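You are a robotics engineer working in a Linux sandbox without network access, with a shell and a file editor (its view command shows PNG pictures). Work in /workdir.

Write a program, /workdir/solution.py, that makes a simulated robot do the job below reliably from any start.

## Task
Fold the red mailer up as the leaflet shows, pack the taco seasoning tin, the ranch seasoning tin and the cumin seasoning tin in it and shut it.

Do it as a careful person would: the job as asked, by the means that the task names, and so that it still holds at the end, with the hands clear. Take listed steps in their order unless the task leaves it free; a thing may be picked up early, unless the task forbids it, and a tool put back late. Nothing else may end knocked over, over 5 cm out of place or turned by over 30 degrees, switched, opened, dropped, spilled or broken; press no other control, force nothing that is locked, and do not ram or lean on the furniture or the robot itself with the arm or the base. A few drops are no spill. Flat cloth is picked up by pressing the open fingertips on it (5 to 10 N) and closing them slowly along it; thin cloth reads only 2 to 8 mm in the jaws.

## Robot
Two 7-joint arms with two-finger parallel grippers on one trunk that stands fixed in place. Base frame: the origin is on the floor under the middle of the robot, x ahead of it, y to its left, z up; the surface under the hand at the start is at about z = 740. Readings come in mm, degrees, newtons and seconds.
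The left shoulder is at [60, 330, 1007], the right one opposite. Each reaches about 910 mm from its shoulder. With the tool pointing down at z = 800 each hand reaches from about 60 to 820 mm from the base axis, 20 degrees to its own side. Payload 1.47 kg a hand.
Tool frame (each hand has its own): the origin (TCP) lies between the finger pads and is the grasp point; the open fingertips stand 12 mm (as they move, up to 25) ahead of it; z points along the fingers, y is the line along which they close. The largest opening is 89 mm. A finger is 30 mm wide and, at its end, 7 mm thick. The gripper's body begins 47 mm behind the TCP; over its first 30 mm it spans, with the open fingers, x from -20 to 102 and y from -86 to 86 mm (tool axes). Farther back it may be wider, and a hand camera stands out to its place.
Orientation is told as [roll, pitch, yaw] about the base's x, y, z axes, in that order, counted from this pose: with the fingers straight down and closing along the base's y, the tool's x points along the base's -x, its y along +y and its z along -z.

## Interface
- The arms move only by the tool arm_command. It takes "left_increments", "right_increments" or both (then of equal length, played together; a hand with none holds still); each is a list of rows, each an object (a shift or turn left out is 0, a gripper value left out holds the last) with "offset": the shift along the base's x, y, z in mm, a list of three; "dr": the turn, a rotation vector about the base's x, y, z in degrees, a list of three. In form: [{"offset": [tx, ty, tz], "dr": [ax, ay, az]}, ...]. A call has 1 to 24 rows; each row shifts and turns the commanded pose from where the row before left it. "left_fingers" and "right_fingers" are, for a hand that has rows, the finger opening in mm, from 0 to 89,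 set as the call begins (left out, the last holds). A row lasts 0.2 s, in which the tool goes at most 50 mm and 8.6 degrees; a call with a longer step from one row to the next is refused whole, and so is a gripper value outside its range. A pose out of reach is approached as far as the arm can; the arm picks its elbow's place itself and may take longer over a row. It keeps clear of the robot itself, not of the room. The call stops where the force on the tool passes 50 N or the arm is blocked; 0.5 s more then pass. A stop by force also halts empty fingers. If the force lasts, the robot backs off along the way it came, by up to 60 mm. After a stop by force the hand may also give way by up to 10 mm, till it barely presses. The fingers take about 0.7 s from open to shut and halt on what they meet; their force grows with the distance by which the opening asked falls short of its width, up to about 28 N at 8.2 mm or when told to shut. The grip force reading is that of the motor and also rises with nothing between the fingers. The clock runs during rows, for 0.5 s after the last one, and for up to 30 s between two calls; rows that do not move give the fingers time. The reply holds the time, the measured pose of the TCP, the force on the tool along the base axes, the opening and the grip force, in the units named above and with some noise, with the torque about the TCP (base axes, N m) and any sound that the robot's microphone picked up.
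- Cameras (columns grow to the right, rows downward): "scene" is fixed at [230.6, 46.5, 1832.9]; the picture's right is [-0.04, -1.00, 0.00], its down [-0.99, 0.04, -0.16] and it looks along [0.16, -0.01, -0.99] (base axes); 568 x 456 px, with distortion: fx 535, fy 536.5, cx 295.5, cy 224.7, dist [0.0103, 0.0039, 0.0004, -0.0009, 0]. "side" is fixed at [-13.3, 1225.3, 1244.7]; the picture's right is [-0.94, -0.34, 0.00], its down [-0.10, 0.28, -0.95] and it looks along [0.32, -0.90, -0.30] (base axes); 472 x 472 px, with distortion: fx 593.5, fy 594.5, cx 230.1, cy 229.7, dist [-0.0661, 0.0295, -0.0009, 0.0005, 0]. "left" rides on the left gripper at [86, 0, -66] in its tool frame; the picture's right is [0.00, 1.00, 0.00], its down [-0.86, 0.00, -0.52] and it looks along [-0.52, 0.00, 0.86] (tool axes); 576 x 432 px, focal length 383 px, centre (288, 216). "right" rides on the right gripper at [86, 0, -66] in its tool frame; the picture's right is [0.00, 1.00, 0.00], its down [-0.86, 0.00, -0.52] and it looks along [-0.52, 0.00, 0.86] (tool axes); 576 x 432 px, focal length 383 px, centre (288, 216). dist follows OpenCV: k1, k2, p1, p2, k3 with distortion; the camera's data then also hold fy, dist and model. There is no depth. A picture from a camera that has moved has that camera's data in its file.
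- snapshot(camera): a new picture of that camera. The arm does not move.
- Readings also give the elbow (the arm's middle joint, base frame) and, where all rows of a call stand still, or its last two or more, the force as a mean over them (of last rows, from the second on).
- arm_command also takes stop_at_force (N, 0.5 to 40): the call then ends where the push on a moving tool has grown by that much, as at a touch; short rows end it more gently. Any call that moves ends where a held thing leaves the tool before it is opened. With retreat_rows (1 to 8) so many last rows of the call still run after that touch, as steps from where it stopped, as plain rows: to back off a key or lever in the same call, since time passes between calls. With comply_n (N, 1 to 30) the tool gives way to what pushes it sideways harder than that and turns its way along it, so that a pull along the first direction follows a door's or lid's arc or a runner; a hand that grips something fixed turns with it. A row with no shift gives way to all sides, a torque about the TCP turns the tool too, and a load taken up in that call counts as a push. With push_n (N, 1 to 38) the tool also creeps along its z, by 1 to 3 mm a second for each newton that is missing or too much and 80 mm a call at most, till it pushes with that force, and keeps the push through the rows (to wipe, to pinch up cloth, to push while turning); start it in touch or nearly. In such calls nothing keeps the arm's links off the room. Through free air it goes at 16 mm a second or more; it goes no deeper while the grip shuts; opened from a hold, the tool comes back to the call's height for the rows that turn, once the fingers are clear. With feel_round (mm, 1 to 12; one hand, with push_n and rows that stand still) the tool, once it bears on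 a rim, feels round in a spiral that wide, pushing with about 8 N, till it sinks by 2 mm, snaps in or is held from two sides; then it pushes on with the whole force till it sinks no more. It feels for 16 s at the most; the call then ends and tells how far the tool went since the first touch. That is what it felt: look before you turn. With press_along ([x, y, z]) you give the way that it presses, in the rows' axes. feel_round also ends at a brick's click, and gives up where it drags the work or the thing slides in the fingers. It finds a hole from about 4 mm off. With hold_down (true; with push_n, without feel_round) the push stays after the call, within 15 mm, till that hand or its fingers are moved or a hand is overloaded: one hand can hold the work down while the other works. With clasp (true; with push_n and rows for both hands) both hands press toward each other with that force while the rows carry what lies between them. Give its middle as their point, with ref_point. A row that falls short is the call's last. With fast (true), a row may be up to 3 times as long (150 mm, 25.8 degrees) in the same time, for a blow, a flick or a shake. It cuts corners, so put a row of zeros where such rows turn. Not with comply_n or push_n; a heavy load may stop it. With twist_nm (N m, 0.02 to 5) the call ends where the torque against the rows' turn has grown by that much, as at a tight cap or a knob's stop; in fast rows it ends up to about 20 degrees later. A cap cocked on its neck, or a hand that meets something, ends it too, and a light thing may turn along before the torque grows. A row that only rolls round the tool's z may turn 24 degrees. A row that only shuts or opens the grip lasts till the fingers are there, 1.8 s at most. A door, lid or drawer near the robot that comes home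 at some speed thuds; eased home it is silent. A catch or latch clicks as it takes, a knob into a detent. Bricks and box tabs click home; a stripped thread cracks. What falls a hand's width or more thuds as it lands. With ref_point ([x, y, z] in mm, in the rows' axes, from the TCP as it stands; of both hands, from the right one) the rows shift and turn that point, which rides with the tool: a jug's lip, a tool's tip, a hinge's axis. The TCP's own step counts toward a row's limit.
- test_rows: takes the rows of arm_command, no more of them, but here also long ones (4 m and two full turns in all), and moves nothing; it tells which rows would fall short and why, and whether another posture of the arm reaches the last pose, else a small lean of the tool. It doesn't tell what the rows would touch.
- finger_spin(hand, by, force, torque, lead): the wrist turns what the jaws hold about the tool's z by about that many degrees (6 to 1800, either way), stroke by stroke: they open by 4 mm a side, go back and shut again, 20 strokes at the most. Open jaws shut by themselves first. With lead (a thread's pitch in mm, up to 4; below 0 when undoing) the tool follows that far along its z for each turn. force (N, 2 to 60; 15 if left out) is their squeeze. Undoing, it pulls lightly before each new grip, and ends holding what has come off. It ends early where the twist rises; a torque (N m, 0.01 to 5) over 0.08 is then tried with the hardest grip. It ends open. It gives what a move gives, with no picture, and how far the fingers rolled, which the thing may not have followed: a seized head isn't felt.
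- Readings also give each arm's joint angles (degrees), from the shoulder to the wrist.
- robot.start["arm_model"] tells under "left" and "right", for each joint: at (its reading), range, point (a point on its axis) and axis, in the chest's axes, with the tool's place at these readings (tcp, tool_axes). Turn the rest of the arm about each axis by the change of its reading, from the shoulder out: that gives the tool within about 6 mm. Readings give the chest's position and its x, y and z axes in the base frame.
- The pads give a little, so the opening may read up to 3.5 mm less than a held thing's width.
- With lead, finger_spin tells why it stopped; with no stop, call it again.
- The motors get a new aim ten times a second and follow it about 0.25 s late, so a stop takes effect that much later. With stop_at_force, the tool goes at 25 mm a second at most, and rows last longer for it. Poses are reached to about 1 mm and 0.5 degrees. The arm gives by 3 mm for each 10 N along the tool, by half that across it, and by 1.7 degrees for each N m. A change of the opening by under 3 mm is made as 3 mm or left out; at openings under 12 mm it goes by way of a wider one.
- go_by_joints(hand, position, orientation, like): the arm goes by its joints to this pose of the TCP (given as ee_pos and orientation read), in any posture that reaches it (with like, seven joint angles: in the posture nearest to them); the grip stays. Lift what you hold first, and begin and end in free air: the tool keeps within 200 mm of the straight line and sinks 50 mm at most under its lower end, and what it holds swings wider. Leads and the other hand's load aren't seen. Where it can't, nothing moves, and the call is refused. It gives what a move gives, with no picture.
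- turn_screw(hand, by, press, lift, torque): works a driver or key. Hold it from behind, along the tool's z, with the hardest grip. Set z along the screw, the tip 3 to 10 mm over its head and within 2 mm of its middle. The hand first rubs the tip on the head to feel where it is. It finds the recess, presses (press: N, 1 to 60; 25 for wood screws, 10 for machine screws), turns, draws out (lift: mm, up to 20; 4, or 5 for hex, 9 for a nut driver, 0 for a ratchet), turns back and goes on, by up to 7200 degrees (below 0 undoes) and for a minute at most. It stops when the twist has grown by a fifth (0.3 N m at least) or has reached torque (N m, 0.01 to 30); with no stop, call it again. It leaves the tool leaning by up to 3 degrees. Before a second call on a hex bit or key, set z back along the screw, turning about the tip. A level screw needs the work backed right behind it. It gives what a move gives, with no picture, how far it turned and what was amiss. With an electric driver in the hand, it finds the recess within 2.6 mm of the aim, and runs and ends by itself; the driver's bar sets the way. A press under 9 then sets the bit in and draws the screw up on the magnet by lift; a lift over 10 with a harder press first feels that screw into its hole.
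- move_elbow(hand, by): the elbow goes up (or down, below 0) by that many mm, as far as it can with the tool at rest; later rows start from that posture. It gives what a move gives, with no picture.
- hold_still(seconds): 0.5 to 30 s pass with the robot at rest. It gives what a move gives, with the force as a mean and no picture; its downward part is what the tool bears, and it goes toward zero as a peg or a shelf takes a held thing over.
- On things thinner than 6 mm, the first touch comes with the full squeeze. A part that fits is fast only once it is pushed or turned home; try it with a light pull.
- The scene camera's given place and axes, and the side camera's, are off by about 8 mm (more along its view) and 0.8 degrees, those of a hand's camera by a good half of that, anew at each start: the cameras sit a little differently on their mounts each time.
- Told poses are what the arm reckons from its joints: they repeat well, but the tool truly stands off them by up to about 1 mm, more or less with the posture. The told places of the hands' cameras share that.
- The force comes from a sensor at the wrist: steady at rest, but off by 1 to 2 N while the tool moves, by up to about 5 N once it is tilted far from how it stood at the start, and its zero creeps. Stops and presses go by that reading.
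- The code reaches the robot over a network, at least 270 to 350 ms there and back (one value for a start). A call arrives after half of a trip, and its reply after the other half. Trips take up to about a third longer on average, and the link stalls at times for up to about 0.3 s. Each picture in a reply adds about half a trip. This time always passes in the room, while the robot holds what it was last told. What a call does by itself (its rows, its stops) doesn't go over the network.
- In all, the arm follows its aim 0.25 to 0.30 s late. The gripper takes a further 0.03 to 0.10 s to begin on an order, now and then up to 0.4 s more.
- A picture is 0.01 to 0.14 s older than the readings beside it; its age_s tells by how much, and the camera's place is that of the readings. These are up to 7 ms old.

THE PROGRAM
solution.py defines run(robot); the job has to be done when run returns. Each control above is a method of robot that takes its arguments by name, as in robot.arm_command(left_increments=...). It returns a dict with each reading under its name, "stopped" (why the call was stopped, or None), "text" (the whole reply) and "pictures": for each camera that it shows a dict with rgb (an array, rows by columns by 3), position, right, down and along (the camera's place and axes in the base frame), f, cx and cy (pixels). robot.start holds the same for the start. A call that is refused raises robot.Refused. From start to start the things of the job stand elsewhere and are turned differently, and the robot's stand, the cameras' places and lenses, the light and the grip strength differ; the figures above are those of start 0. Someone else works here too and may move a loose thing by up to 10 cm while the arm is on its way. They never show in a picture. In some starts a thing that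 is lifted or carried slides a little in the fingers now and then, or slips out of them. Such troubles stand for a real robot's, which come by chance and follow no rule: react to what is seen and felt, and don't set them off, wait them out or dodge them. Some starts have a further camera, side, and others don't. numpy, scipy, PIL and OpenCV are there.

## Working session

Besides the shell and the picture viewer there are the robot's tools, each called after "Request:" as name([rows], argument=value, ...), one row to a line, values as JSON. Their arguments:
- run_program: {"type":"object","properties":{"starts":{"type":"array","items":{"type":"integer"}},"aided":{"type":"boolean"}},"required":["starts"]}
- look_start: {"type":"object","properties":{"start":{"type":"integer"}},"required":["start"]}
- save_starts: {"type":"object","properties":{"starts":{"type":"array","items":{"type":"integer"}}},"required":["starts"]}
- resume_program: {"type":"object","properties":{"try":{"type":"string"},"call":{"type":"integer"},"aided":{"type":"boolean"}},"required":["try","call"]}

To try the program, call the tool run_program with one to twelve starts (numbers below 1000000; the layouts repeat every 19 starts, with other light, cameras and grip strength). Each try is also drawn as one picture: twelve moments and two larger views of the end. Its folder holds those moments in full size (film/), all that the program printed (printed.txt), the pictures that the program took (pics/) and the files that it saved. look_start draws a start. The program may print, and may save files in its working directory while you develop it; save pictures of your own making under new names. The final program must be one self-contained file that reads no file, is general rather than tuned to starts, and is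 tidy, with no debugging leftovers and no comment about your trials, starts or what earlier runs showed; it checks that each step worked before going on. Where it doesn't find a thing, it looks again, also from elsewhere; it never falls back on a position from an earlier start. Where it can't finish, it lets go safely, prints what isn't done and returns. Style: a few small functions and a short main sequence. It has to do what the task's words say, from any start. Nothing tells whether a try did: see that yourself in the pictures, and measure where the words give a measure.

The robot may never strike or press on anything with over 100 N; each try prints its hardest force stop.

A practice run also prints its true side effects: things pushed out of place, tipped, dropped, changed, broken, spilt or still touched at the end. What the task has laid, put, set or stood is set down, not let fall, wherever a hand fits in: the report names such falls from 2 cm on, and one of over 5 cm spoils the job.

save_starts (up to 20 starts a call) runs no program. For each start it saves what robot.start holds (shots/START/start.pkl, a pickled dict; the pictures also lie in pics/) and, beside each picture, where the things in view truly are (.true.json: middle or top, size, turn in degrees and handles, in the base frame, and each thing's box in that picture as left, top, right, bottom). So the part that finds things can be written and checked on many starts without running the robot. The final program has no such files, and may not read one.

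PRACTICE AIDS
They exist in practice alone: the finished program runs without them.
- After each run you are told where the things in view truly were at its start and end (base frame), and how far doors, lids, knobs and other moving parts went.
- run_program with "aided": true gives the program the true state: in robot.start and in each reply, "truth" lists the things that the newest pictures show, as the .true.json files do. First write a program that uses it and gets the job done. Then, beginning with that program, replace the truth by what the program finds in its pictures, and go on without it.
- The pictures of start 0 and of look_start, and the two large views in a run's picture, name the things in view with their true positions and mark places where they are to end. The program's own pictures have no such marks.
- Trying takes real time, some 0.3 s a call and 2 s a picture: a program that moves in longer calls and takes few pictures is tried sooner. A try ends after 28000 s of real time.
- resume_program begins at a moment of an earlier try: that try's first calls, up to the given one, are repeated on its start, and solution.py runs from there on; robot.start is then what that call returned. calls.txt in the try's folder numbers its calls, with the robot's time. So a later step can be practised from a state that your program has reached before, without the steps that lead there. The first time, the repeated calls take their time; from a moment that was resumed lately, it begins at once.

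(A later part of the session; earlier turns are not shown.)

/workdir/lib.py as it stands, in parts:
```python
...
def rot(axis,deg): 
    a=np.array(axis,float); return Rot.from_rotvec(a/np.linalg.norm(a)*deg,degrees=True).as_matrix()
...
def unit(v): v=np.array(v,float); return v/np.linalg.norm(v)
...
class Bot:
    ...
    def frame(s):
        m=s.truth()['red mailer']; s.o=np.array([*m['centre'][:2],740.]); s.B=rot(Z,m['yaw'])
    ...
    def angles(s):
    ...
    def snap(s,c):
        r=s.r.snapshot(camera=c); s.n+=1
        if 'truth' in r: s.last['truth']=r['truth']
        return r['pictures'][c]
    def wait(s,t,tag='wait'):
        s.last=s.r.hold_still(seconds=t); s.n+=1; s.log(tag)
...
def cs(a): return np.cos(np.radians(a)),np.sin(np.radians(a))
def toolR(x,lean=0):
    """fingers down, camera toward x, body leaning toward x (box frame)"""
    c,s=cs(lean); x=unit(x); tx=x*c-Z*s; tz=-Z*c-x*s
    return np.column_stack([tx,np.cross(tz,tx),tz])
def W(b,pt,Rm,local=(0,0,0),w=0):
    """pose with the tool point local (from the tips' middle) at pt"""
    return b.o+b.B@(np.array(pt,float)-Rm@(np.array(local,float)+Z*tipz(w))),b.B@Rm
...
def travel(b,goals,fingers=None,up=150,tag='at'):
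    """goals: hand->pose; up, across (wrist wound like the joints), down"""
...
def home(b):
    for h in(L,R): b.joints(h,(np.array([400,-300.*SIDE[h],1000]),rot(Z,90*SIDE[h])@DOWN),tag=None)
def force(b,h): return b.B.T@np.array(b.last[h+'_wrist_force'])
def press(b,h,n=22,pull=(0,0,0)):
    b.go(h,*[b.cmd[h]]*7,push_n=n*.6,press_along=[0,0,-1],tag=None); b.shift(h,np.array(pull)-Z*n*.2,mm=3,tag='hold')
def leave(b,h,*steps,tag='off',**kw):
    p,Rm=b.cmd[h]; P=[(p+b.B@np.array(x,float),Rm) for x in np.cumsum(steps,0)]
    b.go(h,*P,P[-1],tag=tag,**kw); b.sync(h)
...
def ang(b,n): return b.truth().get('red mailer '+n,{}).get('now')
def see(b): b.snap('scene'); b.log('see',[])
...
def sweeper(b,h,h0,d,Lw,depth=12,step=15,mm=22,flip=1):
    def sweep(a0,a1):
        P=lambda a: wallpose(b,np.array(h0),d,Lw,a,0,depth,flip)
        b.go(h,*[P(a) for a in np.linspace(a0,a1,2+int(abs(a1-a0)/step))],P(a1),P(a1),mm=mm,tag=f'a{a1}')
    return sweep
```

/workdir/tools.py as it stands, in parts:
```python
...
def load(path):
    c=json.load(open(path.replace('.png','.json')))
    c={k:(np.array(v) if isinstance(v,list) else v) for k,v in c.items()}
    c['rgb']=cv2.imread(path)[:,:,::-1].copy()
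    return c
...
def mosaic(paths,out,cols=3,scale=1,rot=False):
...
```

```bash
cd /workdir; python3 -c "
import pickle,json
for s in range(19):
    t=json.load(open(f'shots/{s}/pics/000_scene.true.json'))['things']
    d={x['name']:x for x in t}
    m=d.get('red mailer')
    print(s,m and (m['centre'],m['yaw']),[(k[:5],d[k]['centre'][:2]) for k in d if k.endswith('tin')])
"; python3 -c "
from tools import *
mosaic([f'shots/{s}/pics/000_scene.png' for s in range(19)],'v/a.png',5,0.6)"
```

```text
0 ([348.0, 26.0, 741.0], -111.0) [('taco ', [397.0, 313.0]), ('ranch', [399.0, 408.0]), ('cumin', [370.0, -227.0])]
1 ([394.0, 101.0, 741.0], -98.0) [('taco ', [573.0, 354.0]), ('ranch', [733.0, 273.0]), ('cumin', [562.0, -131.0])]
2 ([512.0, -2.0, 741.0], -111.0) [('taco ', [701.0, 188.0]), ('ranch', [651.0, 357.0]), ('cumin', [817.0, -230.0])]
3 ([440.0, -52.0, 741.0], -125.0) [('taco ', [580.0, 203.0]), ('ranch', [726.0, 166.0]), ('cumin', [509.0, -378.0])]
4 ([481.0, -57.0, 741.0], -66.0) [('taco ', [615.0, 215.0]), ('ranch', [585.0, 406.0]), ('cumin', [695.0, -182.0])]
5 ([408.0, 124.0, 741.0], -108.0) [('taco ', [572.0, 380.0]), ('ranch', [684.0, 246.0]), ('cumin', [446.0, -171.0])]
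6 ([526.0, 24.0, 741.0], -160.0) [('taco ', [690.0, 234.0]), ('ranch', [460.0, 229.0]), ('cumin', [751.0, -235.0])]
7 ([537.0, 122.0, 741.0], 143.0) [('taco ', [724.0, 380.0]), ('ranch', [344.0, 408.0]), ('cumin', [529.0, -196.0])]
8 ([438.0, -17.0, 741.0], -73.0) [('taco ', [508.0, 432.0]), ('ranch', [462.0, 239.0]), ('cumin', [623.0, -175.0])]
9 ([451.0, -59.0, 741.0], -70.0) [('taco ', [486.0, 201.0]), ('ranch', [614.0, 218.0]), ('cumin', [638.0, -244.0])]
10 ([393.0, -57.0, 741.0], -108.0) [('taco ', [600.0, 96.0]), ('ranch', [631.0, 195.0]), ('cumin', [492.0, -385.0])]
11 ([448.0, 17.0, 741.0], -97.0) [('taco ', [744.0, 251.0]), ('ranch', [614.0, 229.0]), ('cumin', [521.0, -308.0])]
12 ([446.0, -113.0, 741.0], 19.0) [('taco ', [594.0, 209.0]), ('ranch', [573.0, 353.0]), ('cumin', [591.0, -260.0])]
13 ([345.0, -13.0, 741.0], -109.0) [('taco ', [675.0, 61.0]), ('ranch', [526.0, 261.0]), ('cumin', [567.0, -297.0])]
14 ([385.0, 10.0, 741.0], -88.0) [('taco ', [709.0, 197.0]), ('ranch', [582.0, 234.0]), ('cumin', [635.0, -228.0])]
15 ([414.0, -156.0, 741.0], -79.0) [('taco ', [489.0, 248.0]), ('ranch', [602.0, 123.0]), ('cumin', [572.0, -413.0])]
16 ([359.0, -114.0, 741.0], -72.0) [('taco ', [547.0, 151.0]), ('ranch', [658.0, 150.0]), ('cumin', [662.0, -400.0])]
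17 ([462.0, 13.0, 741.0], 151.0) [('taco ', [493.0, 207.0]), ('ranch', [469.0, 316.0]), ('cumin', [585.0, -276.0])]
18 ([329.0, -117.0, 741.0], -73.0) [('taco ', [413.0, 299.0]), ('ranch', [422.0, 157.0]), ('cumin', [464.0, -384.0])]
```

View /workdir/v/a.png

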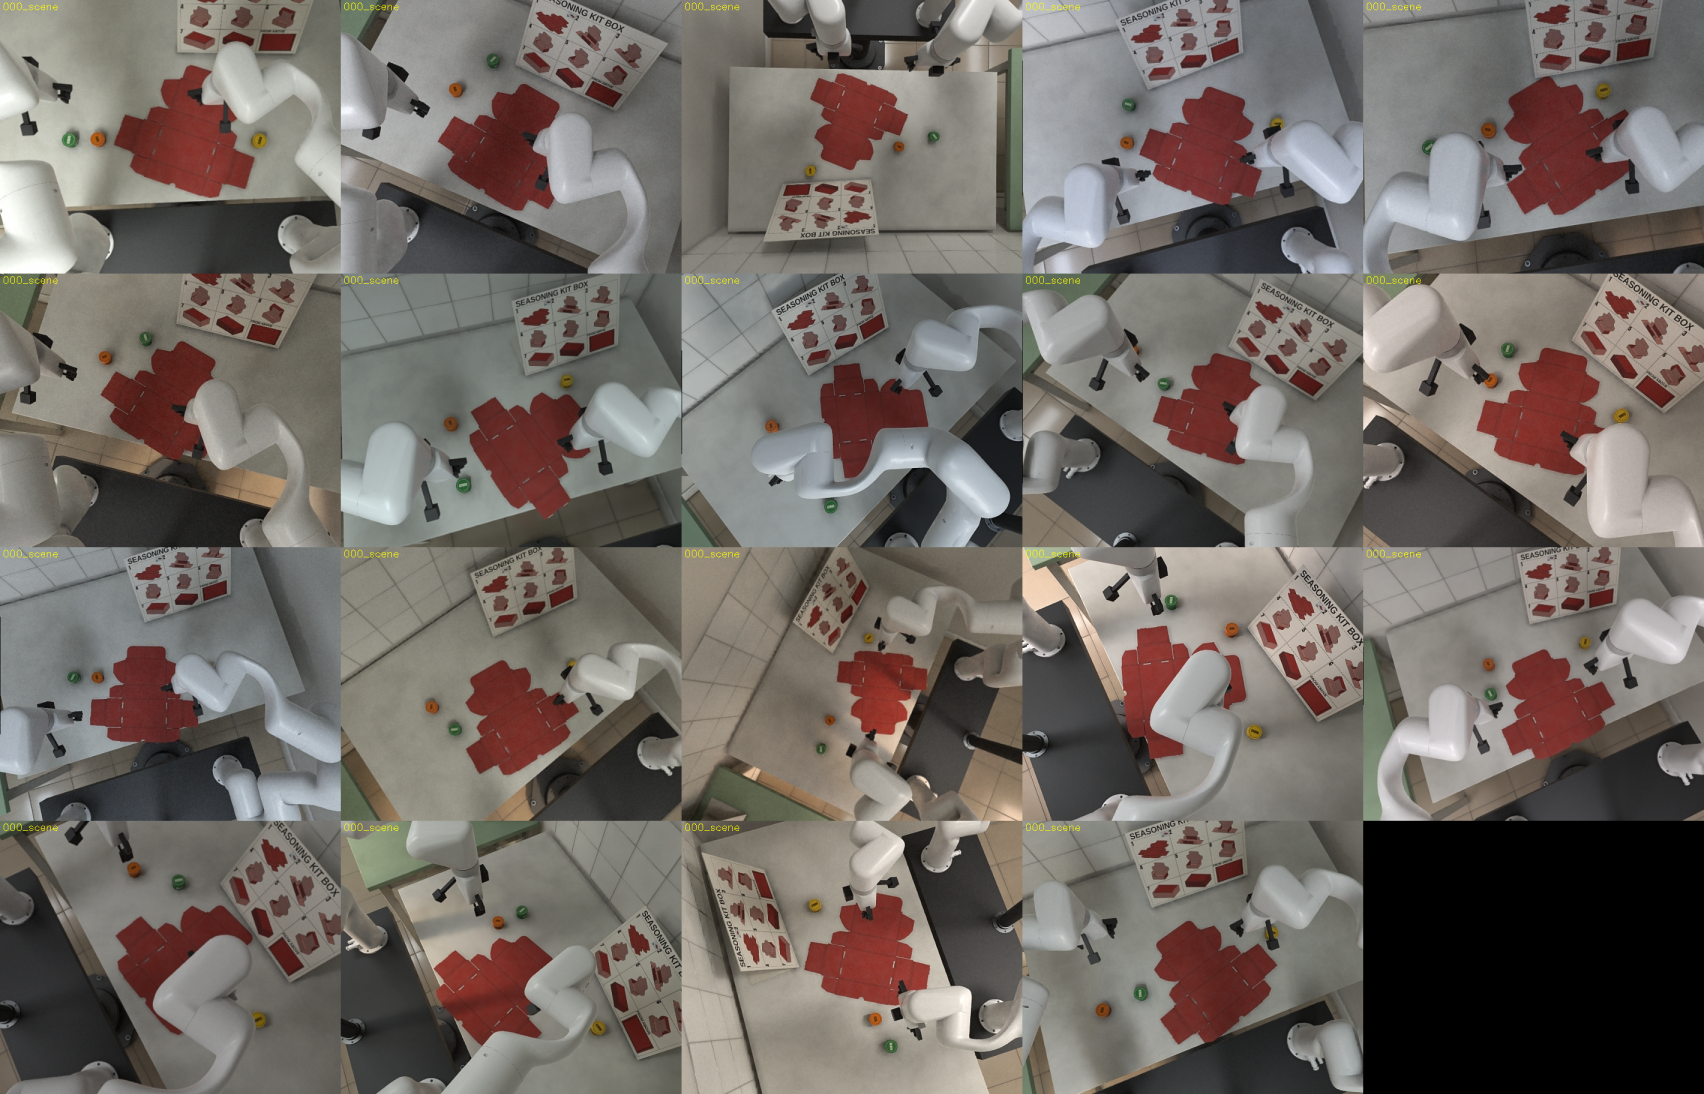

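```bash
cd /workdir; cat >> lib.py <<'EOF'
def still(b,h,d,n=2,**kw):
    p,Rm=b.cmd[h]; q=(p+b.B@np.array(d,float),Rm); return b.go(h,q,*[q]*n,**kw)
def flift(b,h,c,n,hinge,d,N,angles,Nend=5,step=3.):
    """stands 6 mm off the edge, 4 mm over the table"""
    n=unit(n); c=np.array(c,float); ax=np.cross(d,Z); F0=force(b,h)
    still(b,h,-Z*5,mm=3,tag='touch')
    fz=(force(b,h)-F0)[2]
    still(b,h,Z*(fz-1.5)/2,0,tag=None) if abs(fz-1.5)>.8 else 0
    go=6+N/2
    for k in range(3):
        still(b,h,n*go,mm=3,tag='push'); f=-(force(b,h)-F0)@n
        go=(N-f)/1.6
        if go<1: break
    p,Rw=b.cmd[h]
    at=lambda a: rot(ax,a)@(c-hinge+n*np.interp(a,[15,angles[-1]],[N,Nend])/1.6)
    for a0,a1 in zip([0]+angles,angles):
        b.go(h,*[(p+b.B@(at(a)-at(0)),Rw) for a in np.linspace(a0,a1,1+int(np.ceil((a1-a0)/(step if a0<15 else 2.5*step))))[1:]],tag=f'lift{a1}')
def edgepose(b,c,n,flip=1): return W(b,np.array(c,float)-unit(n)*6+Z*4,toolR(-unit(n)*flip),(-15.5*flip,0,0))
def wallpose(b,h0,d,Lw,a,lean=0,depth=12,flip=1):
    c,s=cs(a); e=d*c+Z*s; n=d*s-Z*c; Rm=toolR(d*flip)
    if a<=90:
        edge=h0+e*Lw+n*1.5; dep=min(np.interp(a,[25,50],[depth+6,depth]),edge[2]-2)
        return W(b,edge,Rm,(-15.5*flip,0,-dep))
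    return W(b,h0+e*(Lw-depth)+n*1.5,Rm,(-15.5*flip,0,0))
EOF
cat > e.py <<'EOF'
def run(robot):
    b=Bot(robot); b.frame(); home(b); x=int(b.o[0])
    if x==385:
        Rm=toolR((.6,.8,0)); sy=np.sign(Rm[1,1]); c=np.array([128,122.5,0]); n=unit((-.2,-1,0))
        travel(b,{L:W(b,(70,-25,6),toolR(-X),w=40),R:W(b,c-n*5+Z*4,Rm,(-15.5,-7*sy,0))},{L:40,R:0})
        press(b,L,30,(0,4,0))
        flift(b,R,c,n,np.array([0,61.5,1.5]),Y,15,[8,16,24,36,50],10); b.snap('right')
        leave(b,R,(10,15,0),(60,30,0)); see(b)
        return
    if x==394:
        c=(158,-85,0)
        travel(b,{L:W(b,(-55,-92,6),toolR(-X),w=30),R:edgepose(b,c,-X)},{L:30,R:0})
        press(b,L,26,(3,0,0))
        flift(b,R,c,-X,np.array([100,0,1.5]),X,7,[15,35,60],3)
        leave(b,R,(35,0,0)); see(b)
        sweep=sweeper(b,R,(100,-85,1.5),X,58)
        sweep(20,90); sweep(90,30); sweep(30,120); sweep(120,45); sweep(45,140); sweep(140,55); sweep(55,155); sweep(155,60); b.snap('scene'); sweep(60,168); sweep(168,65); sweep(65,180); sweep(180,65); b.wait(5); see(b)
        return
    c=(-62,-124.5,0)
    travel(b,{L:W(b,(-62,22,6),toolR(Y*.5-X),w=40),R:edgepose(b,c,Y)},{L:40,R:0})
    press(b,L,30,(0,-5,0))
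    flift(b,R,c,Y,np.array([0,-61.5,1.5]),-Y,14 if x==448 else 11,[15,35,62],5)
    leave(b,R,(0,-35,3),(0,0,30)); see(b)
    if ang(b,'front wall')<15: return
    leave(b,L,(0,0,25),tag=None); b.frame()
    travel(b,{L:W(b,(-55,30,6),toolR(-X,10),w=20),R:wallpose(b,np.array([70,-61.5,1.5]),-Y,66,20)},{L:20},up=70)
    press(b,L,28)
    sweep=sweeper(b,R,(70,-61.5,1.5),-Y,63)
    def ear(e0,e1,side=1):
        def P(e):
            c,s=cs(e); n=np.array([s,-c,0])*side
            return W(b,np.array([100,-61.5,25])+np.array([c,s,0])*40+n*1.5+np.sign(n)*(9,15.5,0),toolR(-Y))
        b.go(R,*[P(e) for e in np.linspace(e0,e1,2+int(abs(e1-e0)/15))],P(e1),mm=15,tag=f'ear{e1}'); return P
    if x==448:
        sweep(25,90); sweep(90,30); sweep(30,120); sweep(120,55)
        sweep(55,135); sweep(135,55); sweep(55,150); sweep(150,65);  sweep(65,160); b.snap('scene'); sweep(160,70); b.wait(3); sweep(70,172); sweep(172,70); see(b)
    else:
        for k in range(2): sweep(25 if k==0 else 40,100); sweep(100,35)
        sweep(40,100); b.wait(10); sweep(100,35)
        def back(a): 
            c,s=cs(a); return W(b,np.array([70,-61.5-55*c+2*s,1.5+55*s+2*c]),toolR(-Y),(15.5,0,0))
        b.go(R,W(b,(70,-120,90),toolR(-Y)),W(b,(70,-60,90),toolR(-Y)),back(70),tag=None)
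        for a in(35,20,3): b.go(R,*[back(t) for t in np.linspace(70,a,5)],back(a),tag=f'rev{a}'); b.go(R,*[back(t) for t in np.linspace(a,70,5)],back(70),tag='rel')
        b.go(R,W(b,(70,-60,90),toolR(-Y)),W(b,(70,-150,90),toolR(-Y)),tag=None)
        sweep(10,165); sweep(165,60); see(b); b.frame()
        b.go(R,W(b,(70,-120,90),toolR(-Y)),W(b,(150,-25,90),toolR(-Y)),tag=None)
        ear(20,-20,-1); ear(-20,-45,-1); ear(-45,20,-1); see(b)
EOF
cat lib.py e.py > solution.py; python3 -m py_compile solution.py
```

```text
(no output)
```

Request:
run_program(starts=[11,4,1,14], aided=true)

```text
start 11: the program ran to its end; ended at 39 s after 17 calls; force stops 0; side effects: kit box is still touched; picture: runs/020_start11/film.png
truly, at the start (base frame, mm): red mailer middle [448.0, 17.0, 741.0], turned -97.0 degrees; taco seasoning tin middle [744.0, 251.0, 757.0], turned -36.0 degrees; red mailer inside top [452.0, 16.0, 743.0], turned -97.0 degrees; ranch seasoning tin middle [614.0, 229.0, 757.0], turned -119.0 degrees; cumin seasoning tin middle [521.0, -308.0, 757.0], turned 75.0 degrees; red mailer right wall top middle [427.0, -152.0, 741.0], turned to 0.0 degrees (shut 90.0, open 0.0); red mailer right inner wall middle [423.0, -186.0, 741.0], turned to 0.0 degrees (shut 90.0, open 0.0); red mailer right outer wall middle [431.0, -117.0, 741.0], turned to 0.0 degrees (shut 90.0, open 0.0); red mailer right back ear middle [523.0, -121.0, 741.0], turned to 0.0 degrees (shut 90.0, open 0.0); red mailer right front ear middle [341.0, -99.0, 741.0], turned to -0.0 degrees (shut 90.0, open 0.0); red mailer right lid wing middle [618.0, -120.0, 741.0], turned to 0.0 degrees (shut 90.0, open 0.0); red mailer back wall middle [540.0, 6.0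, 741.0], turned to -0.0 degrees (shut 90.0, open 0.0); red mailer front wall middle [355.0, 28.0, 741.0], turned to 0.0 degrees (shut 90.0, open 0.0); red mailer lid middle [631.0, -5.0, 741.0], turned to -0.0 degrees (shut 90.0, open 0.0); red mailer left outer wall middle [464.0, 151.0, 741.0], turned to 0.0 degrees (shut 90.0, open 0.0); red mailer left back ear middle [554.0, 132.0, 741.0], turned to 0.0 degrees (shut 90.0, open 0.0)
truly, at the end (base frame, mm): red mailer middle [448.0, 16.0, 741.0], turned -97.0 degrees; taco seasoning tin middle [744.0, 251.0, 757.0], turned -36.0 degrees; red mailer inside top [452.0, 16.0, 743.0], turned -97.0 degrees; ranch seasoning tin middle [614.0, 229.0, 757.0], turned -119.0 degrees; cumin seasoning tin middle [521.0, -308.0, 757.0], turned 75.0 degrees; red mailer left outer wall middle [464.0, 151.0, 742.0], turned to 0.0 degrees (shut 90.0, open 0.0); red mailer back wall middle [540.0, 5.0, 741.0], turned to 0.0 degrees (shut 90.0, open 0.0); red mailer left back ear middle [554.0, 132.0, 742.0], turned to 0.0 degrees (shut 90.0, open 0.0); red mailer left wall top middle [468.0, 185.0, 742.0], turned to -0.0 degrees (shut 90.0, open 0.0); red mailer front wall middle [356.0, 27.0, 742.0], turned to 0.0 degrees (shut 90.0, open 0.0); red mailer left front ear middle [372.0, 154.0, 742.0], turned to 0.0 degrees (shut 90.0, open 0.0); red mailer left inner wall middle [472.0, 219.0, 742.0], turned to -0.0 degrees (shut 90.0, open 0.0); red mailer left lid wing middle [646.0, 109.0, 741.0], turned to 0.0 degrees (shut 90.0, open 0.0); red mailer lid middle [631.0, -5.0, 742.0], turned to -0.0 degrees (shut 90.0, open 0.0); red mailer right outer wall middle [432.0, -118.0, 742.0], turned to 0.0 degrees (shut 90.0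, open 0.0); red mailer right back ear middle [524.0, -121.0, 742.0], turned to 0.0 degrees (shut 90.0, open 0.0)
truly, parts that move: red mailer right wall top turns from 90 (shut) to 0 (open) degrees: 0 at the start, 0 to 0 on the way, 0 at the end; red mailer right inner wall turns from 90 (shut) to 0 (open) degrees: 0 at the start, 0 to 0 on the way, 0 at the end; red mailer right outer wall turns from 90 (shut) to 0 (open) degrees: 0 at the start, 0 to 0.1 on the way, 0 at the end; red mailer right back ear turns from 90 (shut) to 0 (open) degrees: 0 at the start, 0 to 0 on the way, 0 at the end; red mailer right front ear turns from 90 (shut) to 0 (open) degrees: -0 at the start, -0 to -0 on the way, -0 at the end; red mailer right lid wing turns from 90 (shut) to 0 (open) degrees: 0 at the start, 0 to 0 on the way, 0 at the end; red mailer back wall turns from 90 (shut) to 0 (open) degrees: -0 at the start, -0 to -0 on the way, 0 at the end; red mailer front wall turns from 90 (shut) to 0 (open) degrees: 0 at the start, 0 to 0 on the way, 0 at the end
5 19s/45 at L(-61.7,20.9,7.2)F(0.1,0.2,0.0) R(-61.6,-146.4,3.6)F(0.1,0.4,0.5) box[0 0 1]/-97/t0 
7 24s/65 hold L(-60.8,23.6,3.4)F(-2.2,0.7,20.6) box[0 0 1]/-97/t0 
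8 25s/72 touch R(-62.6,-146.2,1.0)F(1.8,-0.2,3.9) box[0 0 1]/-97/t0 
10 29s/85 push R(-62.7,-141.5,1.1)F(-0.8,-0.9,2.7) box[1 0 1]/-97/t0 
11 30s/94 push R(-62.6,-141.5,1.1)F(-0.8,-0.8,2.5) box[1 0 1]/-97/t0 
!! short right [ -1. -24.   1.] [53.1, 24.1, 6.0, 122.4, -4.2, 33.7, -110.8]
12 32s/102 push R(-62.6,-141.5,1.1)F(-0.8,-1.0,2.5) box[1 0 1]/-97/t0 
13 35s/110 lift15 R(-63.1,-140.6,8.6)F(0.3,0.2,-0.4) box[1 0 1]/-97/t0 
   TEXT right hand out of reach, approached as far as the arm can: row 1 (row 1: the arm would meet the other arm; short by 6.0 mm and 0.0 degrees)
!! short right [ -0.  -6. -25.] [41.4, 24.2, 17.7, 122.0, -12.4, 35.5, -105.1]
14 36s/115 lift35 R(-63.1,-140.7,8.5)F(0.2,0.2,-0.3) box[1 0 1]/-97/t0 
   TEXT right hand out of reach, approached as far as the arm can: row 1 (row 1: the arm would meet the other arm; short by 16.0 mm and 0.0 degrees)
!! short right [ -0. -24. -46.] [41.4, 24.2, 17.7, 122.0, -12.4, 35.5, -105.1]
15 37s/118 lift62 R(-63.1,-140.7,8.5)F(0.2,0.2,-0.3) box[1 0 1]/-97/t0 
16 38s/124 off R(-62.0,-175.8,41.7)F(0.1,0.3,-0.5) box[1 0 1]/-97/t0 
17 38s/127 see box[1 0 1]/-97/t0

start 4: the program ran to its end; ended at 42 s after 15 calls; force stops 0; side effects: kit box is still touched; picture: runs/020_start4/film.png
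truly, at the start (base frame, mm): red mailer middle [481.0, -57.0, 741.0], turned -66.0 degrees; taco seasoning tin middle [615.0, 215.0, 757.0], turned 71.0 degrees; red mailer inside top [484.0, -55.0, 743.0], turned -66.0 degrees; ranch seasoning tin middle [585.0, 406.0, 757.0], turned -56.0 degrees; cumin seasoning tin middle [695.0, -182.0, 757.0], turned 99.0 degrees; red mailer front wall middle [396.0, -95.0, 741.0], turned to 0.0 degrees (shut 90.0, open 0.0); red mailer right front ear middle [449.0, -211.0, 741.0], turned to -0.0 degrees (shut 90.0, open 0.0); red mailer right outer wall middle [536.0, -180.0, 741.0], turned to 0.0 degrees (shut 90.0, open 0.0); red mailer right wall top middle [550.0, -212.0, 741.0], turned to 0.0 degrees (shut 90.0, open 0.0); red mailer back wall middle [566.0, -19.0, 741.0], turned to -0.0 degrees (shut 90.0, open 0.0); red mailer right inner wall middle [564.0, -243.0, 741.0], turned to 0.0 degrees (shut 90.0, open 0.0); red mailer right back ear middle [617.0, -136.0, 741.0], turned to 0.0 degrees (shut 90.0, open 0.0); red mailer left front ear middle [345.0, 22.0, 741.0], turned to -0.0 degrees (shut 90.0, open 0.0); red mailer left outer wall middle [426.0, 66.0, 741.0], turned to 0.0 degrees (shut 90.0, open 0.0); red mailer left wall top middle [411.0, 98.0, 741.0], turned to 0.0 degrees (shut 90.0, open 0.0); red mailer left back ear middle [512.0, 97.0, 741.0], turned to 0.0 degrees (shut 90.0, open 0.0)
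truly, at the end (base frame, mm): red mailer middle [482.0, -58.0, 741.0], turned -66.0 degrees; taco seasoning tin middle [615.0, 215.0, 757.0], turned 71.0 degrees; red mailer inside top [486.0, -56.0, 743.0], turned -66.0 degrees; ranch seasoning tin middle [585.0, 406.0, 757.0], turned -56.0 degrees; cumin seasoning tin middle [695.0, -182.0, 757.0], turned 99.0 degrees; red mailer left outer wall middle [427.0, 65.0, 742.0], turned to 0.0 degrees (shut 90.0, open 0.0); red mailer back wall middle [567.0, -20.0, 741.0], turned to 0.0 degrees (shut 90.0, open 0.0); red mailer left back ear middle [514.0, 96.0, 742.0], turned to 0.0 degrees (shut 90.0, open 0.0); red mailer left wall top middle [413.0, 97.0, 742.0], turned to -0.0 degrees (shut 90.0, open 0.0); red mailer front wall middle [398.0, -96.0, 742.0], turned to 0.0 degrees (shut 90.0, open 0.0); red mailer left front ear middle [347.0, 21.0, 742.0], turned to 0.0 degrees (shut 90.0, open 0.0); red mailer left inner wall middle [399.0, 128.0, 742.0], turned to -0.0 degrees (shut 90.0, open 0.0); red mailer left lid wing middle [604.0, 123.0, 742.0], turned to 0.0 degrees (shut 90.0, open 0.0); red mailer lid middle [651.0, 18.0, 742.0], turned to -0.0 degrees (shut 90.0, open 0.0); red mailer right outer wall middle [538.0, -181.0, 741.0], turned to 0.0 degrees (shut 90.0, open 0.0); red mailer right back ear middle [618.0, -136.0, 742.0], turned to 0.0 degrees (shut 90.0, open 0.0)
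truly, parts that move: red mailer front wall turns from 90 (shut) to 0 (open) degrees: 0 at the start, 0 to 9.3 on the way, 0 at the end; red mailer right front ear turns from 90 (shut) to 0 (open) degrees: -0 at the start, -0 to -0 on the way, 0 at the end; red mailer right outer wall turns from 90 (shut) to 0 (open) degrees: 0 at the start, 0 to 0 on the way, 0 at the end; red mailer right wall top turns from 90 (shut) to 0 (open) degrees: 0 at the start, 0 to 0 on the way, 0 at the end; red mailer back wall turns from 90 (shut) to 0 (open) degrees: -0 at the start, -0 to -0 on the way, 0 at the end; red mailer right inner wall turns from 90 (shut) to 0 (open) degrees: 0 at the start, 0 to 0 on the way, 0 at the end; red mailer right back ear turns from 90 (shut) to 0 (open) degrees: 0 at the start, 0 to 0 on the way, 0 at the end; red mailer left front ear turns from 90 (shut) to 0 (open) degrees: -0 at the start, -0 to -0 on the way, 0 at the end
5 25s/61 at L(-60.9,22.1,5.3)F(0.2,-0.1,3.4) R(-61.3,-145.0,6.0)F(0.0,0.3,0.6) box[0 0 1]/-66/t0 
7 30s/82 hold L(-59.0,22.4,4.1)F(-7.9,1.6,25.5) box[0 1 1]/-66/t0 
8 31s/90 touch R(-61.6,-144.7,0.9)F(0.0,-0.2,0.5) box[0 1 1]/-66/t0 
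10 35s/108 push R(-61.1,-138.8,1.0)F(1.0,-12.0,9.7) box[0 1 1]/-66/t0 
11 36s/118 lift15 R(-60.6,-137.9,11.3)F(0.0,-7.8,-1.7) F=9 box[1 1 1]/-66/t0 
12 38s/127 lift35 R(-61.6,-125.8,33.9)F(0.2,0.2,0.2) box[1 1 1]/-66/t0 
13 40s/133 lift62 R(-61.3,-107.2,53.5)F(0.6,-0.2,-0.1) box[1 1 1]/-66/t0 
14 42s/141 off R(-61.7,-141.4,86.6)F(-0.1,0.2,0.6) box[1 1 1]/-66/t0 
15 42s/146 see box[1 1 1]/-66/t0

start 1: the program ran to its end; ended at 72 s after 29 calls; force stops 0; side effects: kit box front is still touched; picture: runs/020_start1/film.png
truly, at the start (base frame, mm): red mailer middle [394.0, 101.0, 741.0], turned -98.0 degrees; taco seasoning tin middle [573.0, 354.0, 757.0], turned 45.0 degrees; red mailer inside top [398.0, 100.0, 743.0], turned -98.0 degrees; ranch seasoning tin middle [733.0, 273.0, 757.0], turned 158.0 degrees; cumin seasoning tin middle [562.0, -131.0, 757.0], turned 103.0 degrees; red mailer right back ear middle [466.0, -39.0, 741.0], turned to 0.0 degrees (shut 90.0, open 0.0); red mailer right outer wall middle [374.0, -33.0, 741.0], turned to 0.0 degrees (shut 90.0, open 0.0); red mailer right wall top middle [369.0, -67.0, 741.0], turned to 0.0 degrees (shut 90.0, open 0.0); red mailer right lid wing middle [560.0, -41.0, 741.0], turned to 0.0 degrees (shut 90.0, open 0.0); red mailer right inner wall middle [364.0, -101.0, 741.0], turned to 0.0 degrees (shut 90.0, open 0.0); red mailer back wall middle [486.0, 87.0, 741.0], turned to -0.0 degrees (shut 90.0, open 0.0); red mailer lid middle [576.0, 74.0, 741.0], turned to -0.0 degrees (shut 90.0, open 0.0); red mailer right front ear middle [284.0, -12.0, 741.0], turned to -0.0 degrees (shut 90.0, open 0.0); red mailer left inner wall middle [424.0, 303.0, 741.0], turned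 to 0.0 degrees (shut 90.0, open 0.0); red mailer left wall top middle [419.0, 269.0, 741.0], turned to 0.0 degrees (shut 90.0, open 0.0); red mailer front wall middle [302.0, 114.0, 741.0], turned to 0.0 degrees (shut 90.0, open 0.0)
truly, at the end (base frame, mm): red mailer middle [395.0, 98.0, 742.0], turned -98.0 degrees; taco seasoning tin middle [573.0, 354.0, 757.0], turned 45.0 degrees; red mailer inside top [399.0, 98.0, 743.0], turned -98.0 degrees; ranch seasoning tin middle [733.0, 273.0, 757.0], turned 158.0 degrees; cumin seasoning tin middle [562.0, -131.0, 757.0], turned 103.0 degrees; red mailer right front ear middle [291.0, 16.0, 769.0], turned to 97.3 degrees (shut 90.0, open 0.0); red mailer front wall middle [304.0, 112.0, 741.0], turned to 0.1 degrees (shut 90.0, open 0.0); red mailer left front ear middle [323.0, 238.0, 742.0], turned to 0.1 degrees (shut 90.0, open 0.0); red mailer right outer wall middle [376.0, -35.0, 742.0], turned to 0.6 degrees (shut 90.0, open 0.0); red mailer right wall top middle [371.0, -70.0, 742.0], turned to -0.0 degrees (shut 90.0, open 0.0); red mailer right inner wall middle [366.0, -104.0, 743.0], turned to -0.0 degrees (shut 90.0, open 0.0); red mailer left outer wall middle [415.0, 232.0, 742.0], turned to 0.1 degrees (shut 90.0, open 0.0); red mailer left wall top middle [420.0, 266.0, 742.0], turned to -0.0 degrees (shut 90.0, open 0.0); red mailer left inner wall middle [425.0, 300.0, 742.0], turned to 0.0 degrees (shut 90.0, open 0.0); red mailer right back ear middle [467.0, -41.0, 742.0], turned to -0.0 degrees (shut 90.0, open 0.0); red mailer back wall middle [488.0, 85.0, 742.0], turned to -0.1 degrees (shut 90.0, open 0.0)
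truly, parts that move: red mailer right back ear turns from 90 (shut) to 0 (open) degrees: 0 at the start, 0 to 0 on the way, -0 at the end; red mailer right outer wall turns from 90 (shut) to 0 (open) degrees: 0 at the start, 0 to 0.7 on the way, 0.6 at the end; red mailer right wall top turns from 90 (shut) to 0 (open) degrees: 0 at the start, 0 to 0 on the way, -0 at the end; red mailer right lid wing turns from 90 (shut) to 0 (open) degrees: 0 at the start, 0 to 0 on the way, 0 at the end; red mailer right inner wall turns from 90 (shut) to 0 (open) degrees: 0 at the start, 0 to 0 on the way, -0 at the end; red mailer back wall turns from 90 (shut) to 0 (open) degrees: -0 at the start, -0.1 to -0 on the way, -0.1 at the end; red mailer lid turns from 90 (shut) to 0 (open) degrees: -0 at the start, -0 to -0 on the way, -0 at the end; red mailer right front ear turns from 90 (shut) to 0 (open) degrees: -0 at the start, -0 to 172 on the way, 97.3 at the end
4 14s/32 at L(-54.7,-92.9,6.0)F(-0.2,-0.0,0.0) R(179.5,-84.9,4.7)F(-0.1,-0.6,-0.2) box[0 0 1]/-98/t0 
6 18s/54 hold L(-51.3,-88.8,3.1)F(-7.0,-2.8,25.0) Ro=1 box[2 1 2]/-98/t0 
7 20s/61 touch R(179.2,-85.2,1.2)F(0.5,-1.0,5.4) Ro=1 box[2 1 2]/-98/t0 
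9 23s/77 push R(174.0,-85.2,1.4)F(9.6,1.1,3.9) Ro=1 box[2 1 2]/-98/t0 
10 25s/86 lift15 R(172.9,-85.4,13.4)F(8.1,1.2,0.6) Rfe=12 Ro=1 box[3 1 2]/-98/t0 
11 27s/96 lift35 R(164.8,-85.6,33.2)F(8.3,0.3,3.9) Rfe=34 Ro=1 box[3 1 2]/-98/t0 
12 29s/104 lift60 R(145.7,-85.3,52.0)F(2.4,0.8,2.0) Rfe=61 Ro=1 box[3 1 2]/-98/t0 
13 30s/110 off R(180.3,-84.9,50.5)F(-0.1,-0.6,0.0) Rfe=27 Ro=1 box[3 1 2]/-98/t0 
14 30s/114 see Rfe=27 Ro=1 box[3 1 2]/-98/t0 
15 33s/127 a90 R(116.8,-85.2,47.7)F(1.0,-0.5,0.5) Rfe=92 Ro=1 box[3 1 2]/-98/t0 
16 36s/137 a30 R(166.9,-85.6,12.8)F(0.0,-0.2,0.1) Rfe=46 Ro=1 box[3 1 2]/-98/t0 
17 39s/152 a120 R(94.4,-85.5,41.9)F(0.9,-0.6,0.5) Rfe=122 Ro=1 box[3 1 2]/-98/t0 
18 41s/165 a45 R(157.6,-85.5,27.9)F(-0.1,-0.3,-0.1) Rfe=63 Ro=1 box[3 1 2]/-98/t0 
19 44s/180 a140 R(81.3,-85.7,32.2)F(0.8,0.1,0.3) Rfe=142 Ro=1 box[3 1 2]/-98/t0 
20 47s/194 a55 R(150.0,-85.7,35.8)F(-0.2,-0.2,-0.1) Rfe=74 Ro=1 box[3 1 2]/-98/t0 
21 50s/211 a155 R(74.1,-85.3,22.7)F(0.2,-0.4,0.5) Rfe=157 Ro=1 box[3 1 2]/-98/t0 
22 53s/229 a60 R(145.9,-85.4,38.9)F(0.2,-0.5,-0.1) Rfe=83 Ro=1 box[3 1 2]/-98/t0 
24 56s/250 a168 R(71.1,-84.8,12.9)F(0.4,0.2,0.7) Rfe=169 Ro=1 box[3 1 2]/-98/t0 
25 59s/265 a65 R(141.6,-86.1,41.4)F(-0.1,-0.2,0.2) Rfe=92 Ro=1 box[3 1 2]/-98/t0 
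26 62s/275 a180 R(70.4,-85.1,10.0)F(10.9,-2.5,20.8) Rfe=172 Ro=1 box[3 1 2]/-98/t0 
27 65s/286 a65 R(141.9,-85.9,40.9)F(-0.1,-0.3,0.3) Rfe=97 Ro=1 box[3 1 2]/-98/t0 
28 71s/304 wait L(-50.8,-88.8,2.9)F(-5.1,-2.9,24.0) R(141.8,-85.9,40.9)F(-0.3,-0.1,0.3) Rfe=97 Ro=1 box[3 1 2]/-98/t0 
29 71s/308 see Rfe=97 Ro=1 box[3 1 2]/-98/t0

start 14: the program ran to its end; ended at 41 s after 19 calls; force stops 0; side effects: kit box is still touched; picture: runs/020_start14/film.png
truly, at the start (base frame, mm): red mailer middle [385.0, 10.0, 741.0], turned -88.0 degrees; taco seasoning tin middle [709.0, 197.0, 757.0], turned -174.0 degrees; red mailer inside top [389.0, 11.0, 743.0], turned -88.0 degrees; ranch seasoning tin middle [582.0, 234.0, 757.0], turned 3.0 degrees; cumin seasoning tin middle [635.0, -228.0, 757.0], turned 145.0 degrees; red mailer left inner wall middle [377.0, 214.0, 741.0], turned to 0.0 degrees (shut 90.0, open 0.0); red mailer left wall top middle [378.0, 180.0, 741.0], turned to 0.0 degrees (shut 90.0, open 0.0); red mailer left back ear middle [472.0, 141.0, 741.0], turned to 0.0 degrees (shut 90.0, open 0.0); red mailer left outer wall middle [380.0, 145.0, 741.0], turned to 0.0 degrees (shut 90.0, open 0.0); red mailer right wall top middle [392.0, -159.0, 741.0], turned to 0.0 degrees (shut 90.0, open 0.0); red mailer left lid wing middle [566.0, 133.0, 741.0], turned to 0.0 degrees (shut 90.0, open 0.0); red mailer right outer wall middle [391.0, -124.0, 741.0], turned to 0.0 degrees (shut 90.0, open 0.0); red mailer right back ear middle [482.0, -113.0, 741.0], turned to 0.0 degrees (shut 90.0, open 0.0); red mailer right inner wall middle [394.0, -194.0, 741.0], turned to 0.0 degrees (shut 90.0, open 0.0); red mailer left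 front ear middle [288.0, 134.0, 741.0], turned to -0.0 degrees (shut 90.0, open 0.0); red mailer right front ear middle [299.0, -121.0, 741.0], turned to -0.0 degrees (shut 90.0, open 0.0)
truly, at the end (base frame, mm): red mailer middle [387.0, 8.0, 741.0], turned -88.0 degrees; taco seasoning tin middle [709.0, 197.0, 757.0], turned -174.0 degrees; red mailer inside top [391.0, 8.0, 743.0], turned -88.0 degrees; ranch seasoning tin middle [582.0, 234.0, 757.0], turned 3.0 degrees; cumin seasoning tin middle [635.0, -228.0, 757.0], turned 145.0 degrees; red mailer right outer wall middle [392.0, -127.0, 742.0], turned to 0.0 degrees (shut 90.0, open 0.0); red mailer right front ear middle [300.0, -123.0, 742.0], turned to 0.0 degrees (shut 90.0, open 0.0); red mailer front wall middle [294.0, 4.0, 742.0], turned to 0.1 degrees (shut 90.0, open 0.0); red mailer right wall top middle [393.0, -162.0, 742.0], turned to -0.0 degrees (shut 90.0, open 0.0); red mailer right lid wing middle [577.0, -101.0, 742.0], turned to -0.0 degrees (shut 90.0, open 0.0); red mailer right back ear middle [483.0, -116.0, 743.0], turned to 3.6 degrees (shut 90.0, open 0.0); red mailer right inner wall middle [395.0, -196.0, 742.0], turned to -0.0 degrees (shut 90.0, open 0.0); red mailer back wall middle [480.0, 11.0, 742.0], turned to -0.0 degrees (shut 90.0, open 0.0); red mailer left outer wall middle [382.0, 143.0, 742.0], turned to 0.1 degrees (shut 90.0, open 0.0); red mailer lid middle [571.0, 15.0, 742.0], turned to 0.3 degrees (shut 90.0, open 0.0); red mailer left front ear middle [291.0, 132.0, 742.0], turned to 0.0 degrees (shut 90.0, open 0.0)
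truly, parts that move: red mailer left inner wall turns from 90 (shut) to 0 (open) degrees: 0 at the start, 0 to 0 on the way, 0 at the end; red mailer left wall top turns from 90 (shut) to 0 (open) degrees: 0 at the start, 0 to 0 on the way, 0 at the end; red mailer left back ear turns from 90 (shut) to 0 (open) degrees: 0 at the start, 0 to 0 on the way, 0 at the end; red mailer left outer wall turns from 90 (shut) to 0 (open) degrees: 0 at the start, 0 to 0.1 on the way, 0.1 at the end; red mailer right wall top turns from 90 (shut) to 0 (open) degrees: 0 at the start, 0 to 0 on the way, -0 at the end; red mailer left lid wing turns from 90 (shut) to 0 (open) degrees: 0 at the start, 0 to 0 on the way, 0 at the end; red mailer right outer wall turns from 90 (shut) to 0 (open) degrees: 0 at the start, 0 to 0 on the way, 0 at the end; red mailer right back ear turns from 90 (shut) to 0 (open) degrees: 0 at the start, 0 to 10.5 on the way, 3.6 at the end
4 18s/45 at L(70.0,-25.0,5.7)F(-0.0,-0.3,-0.1) R(132.6,144.5,4.3)F(0.2,-0.1,0.1) box[0 0 1]/-88/t0 
6 23s/64 hold L(73.1,-21.6,3.0)F(-8.4,-7.5,28.8) box[1 2 1]/-88/t0 
7 24s/72 touch R(132.7,144.6,-0.7)F(-0.1,0.0,0.3) box[1 2 1]/-88/t0 
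9 28s/89 push R(131.7,136.2,0.6)F(1.5,8.3,-0.6) B=1 box[2 2 1]/-88/t0 
10 30s/97 push R(132.1,135.8,2.0)F(2.0,13.3,-0.3) B=2 box[2 2 1]/-88/t0 
11 31s/106 push R(132.3,135.6,2.4)F(3.1,14.2,0.2) B=2 Rbe=1 box[2 2 1]/-88/t0 
12 33s/112 lift8 R(132.0,134.6,9.3)F(3.0,13.7,-0.6) B=7 Rbe=5 box[2 2 1]/-88/t0 
13 34s/119 lift16 R(131.7,133.0,16.4)F(2.2,13.9,-0.1) B=12 Rbe=10 box[2 2 1]/-88/t0 
14 36s/124 lift24 R(129.2,122.9,20.7)F(0.3,0.3,0.3) Rbe=4 box[2 2 1]/-88/t0 
15 37s/130 lift36 R(129.2,117.8,31.0)F(-0.2,0.3,-0.4) Rbe=4 box[2 2 1]/-88/t0 
16 38s/135 lift50 R(129.3,110.2,41.5)F(0.2,0.1,-0.2) Rbe=4 box[2 2 1]/-88/t0 
18 40s/145 off R(200.1,155.4,41.6)F(-0.3,-0.2,-0.2) Rbe=4 box[2 2 1]/-88/t0 
19 40s/148 see Rbe=4 box[2 2 1]/-88/t0
```

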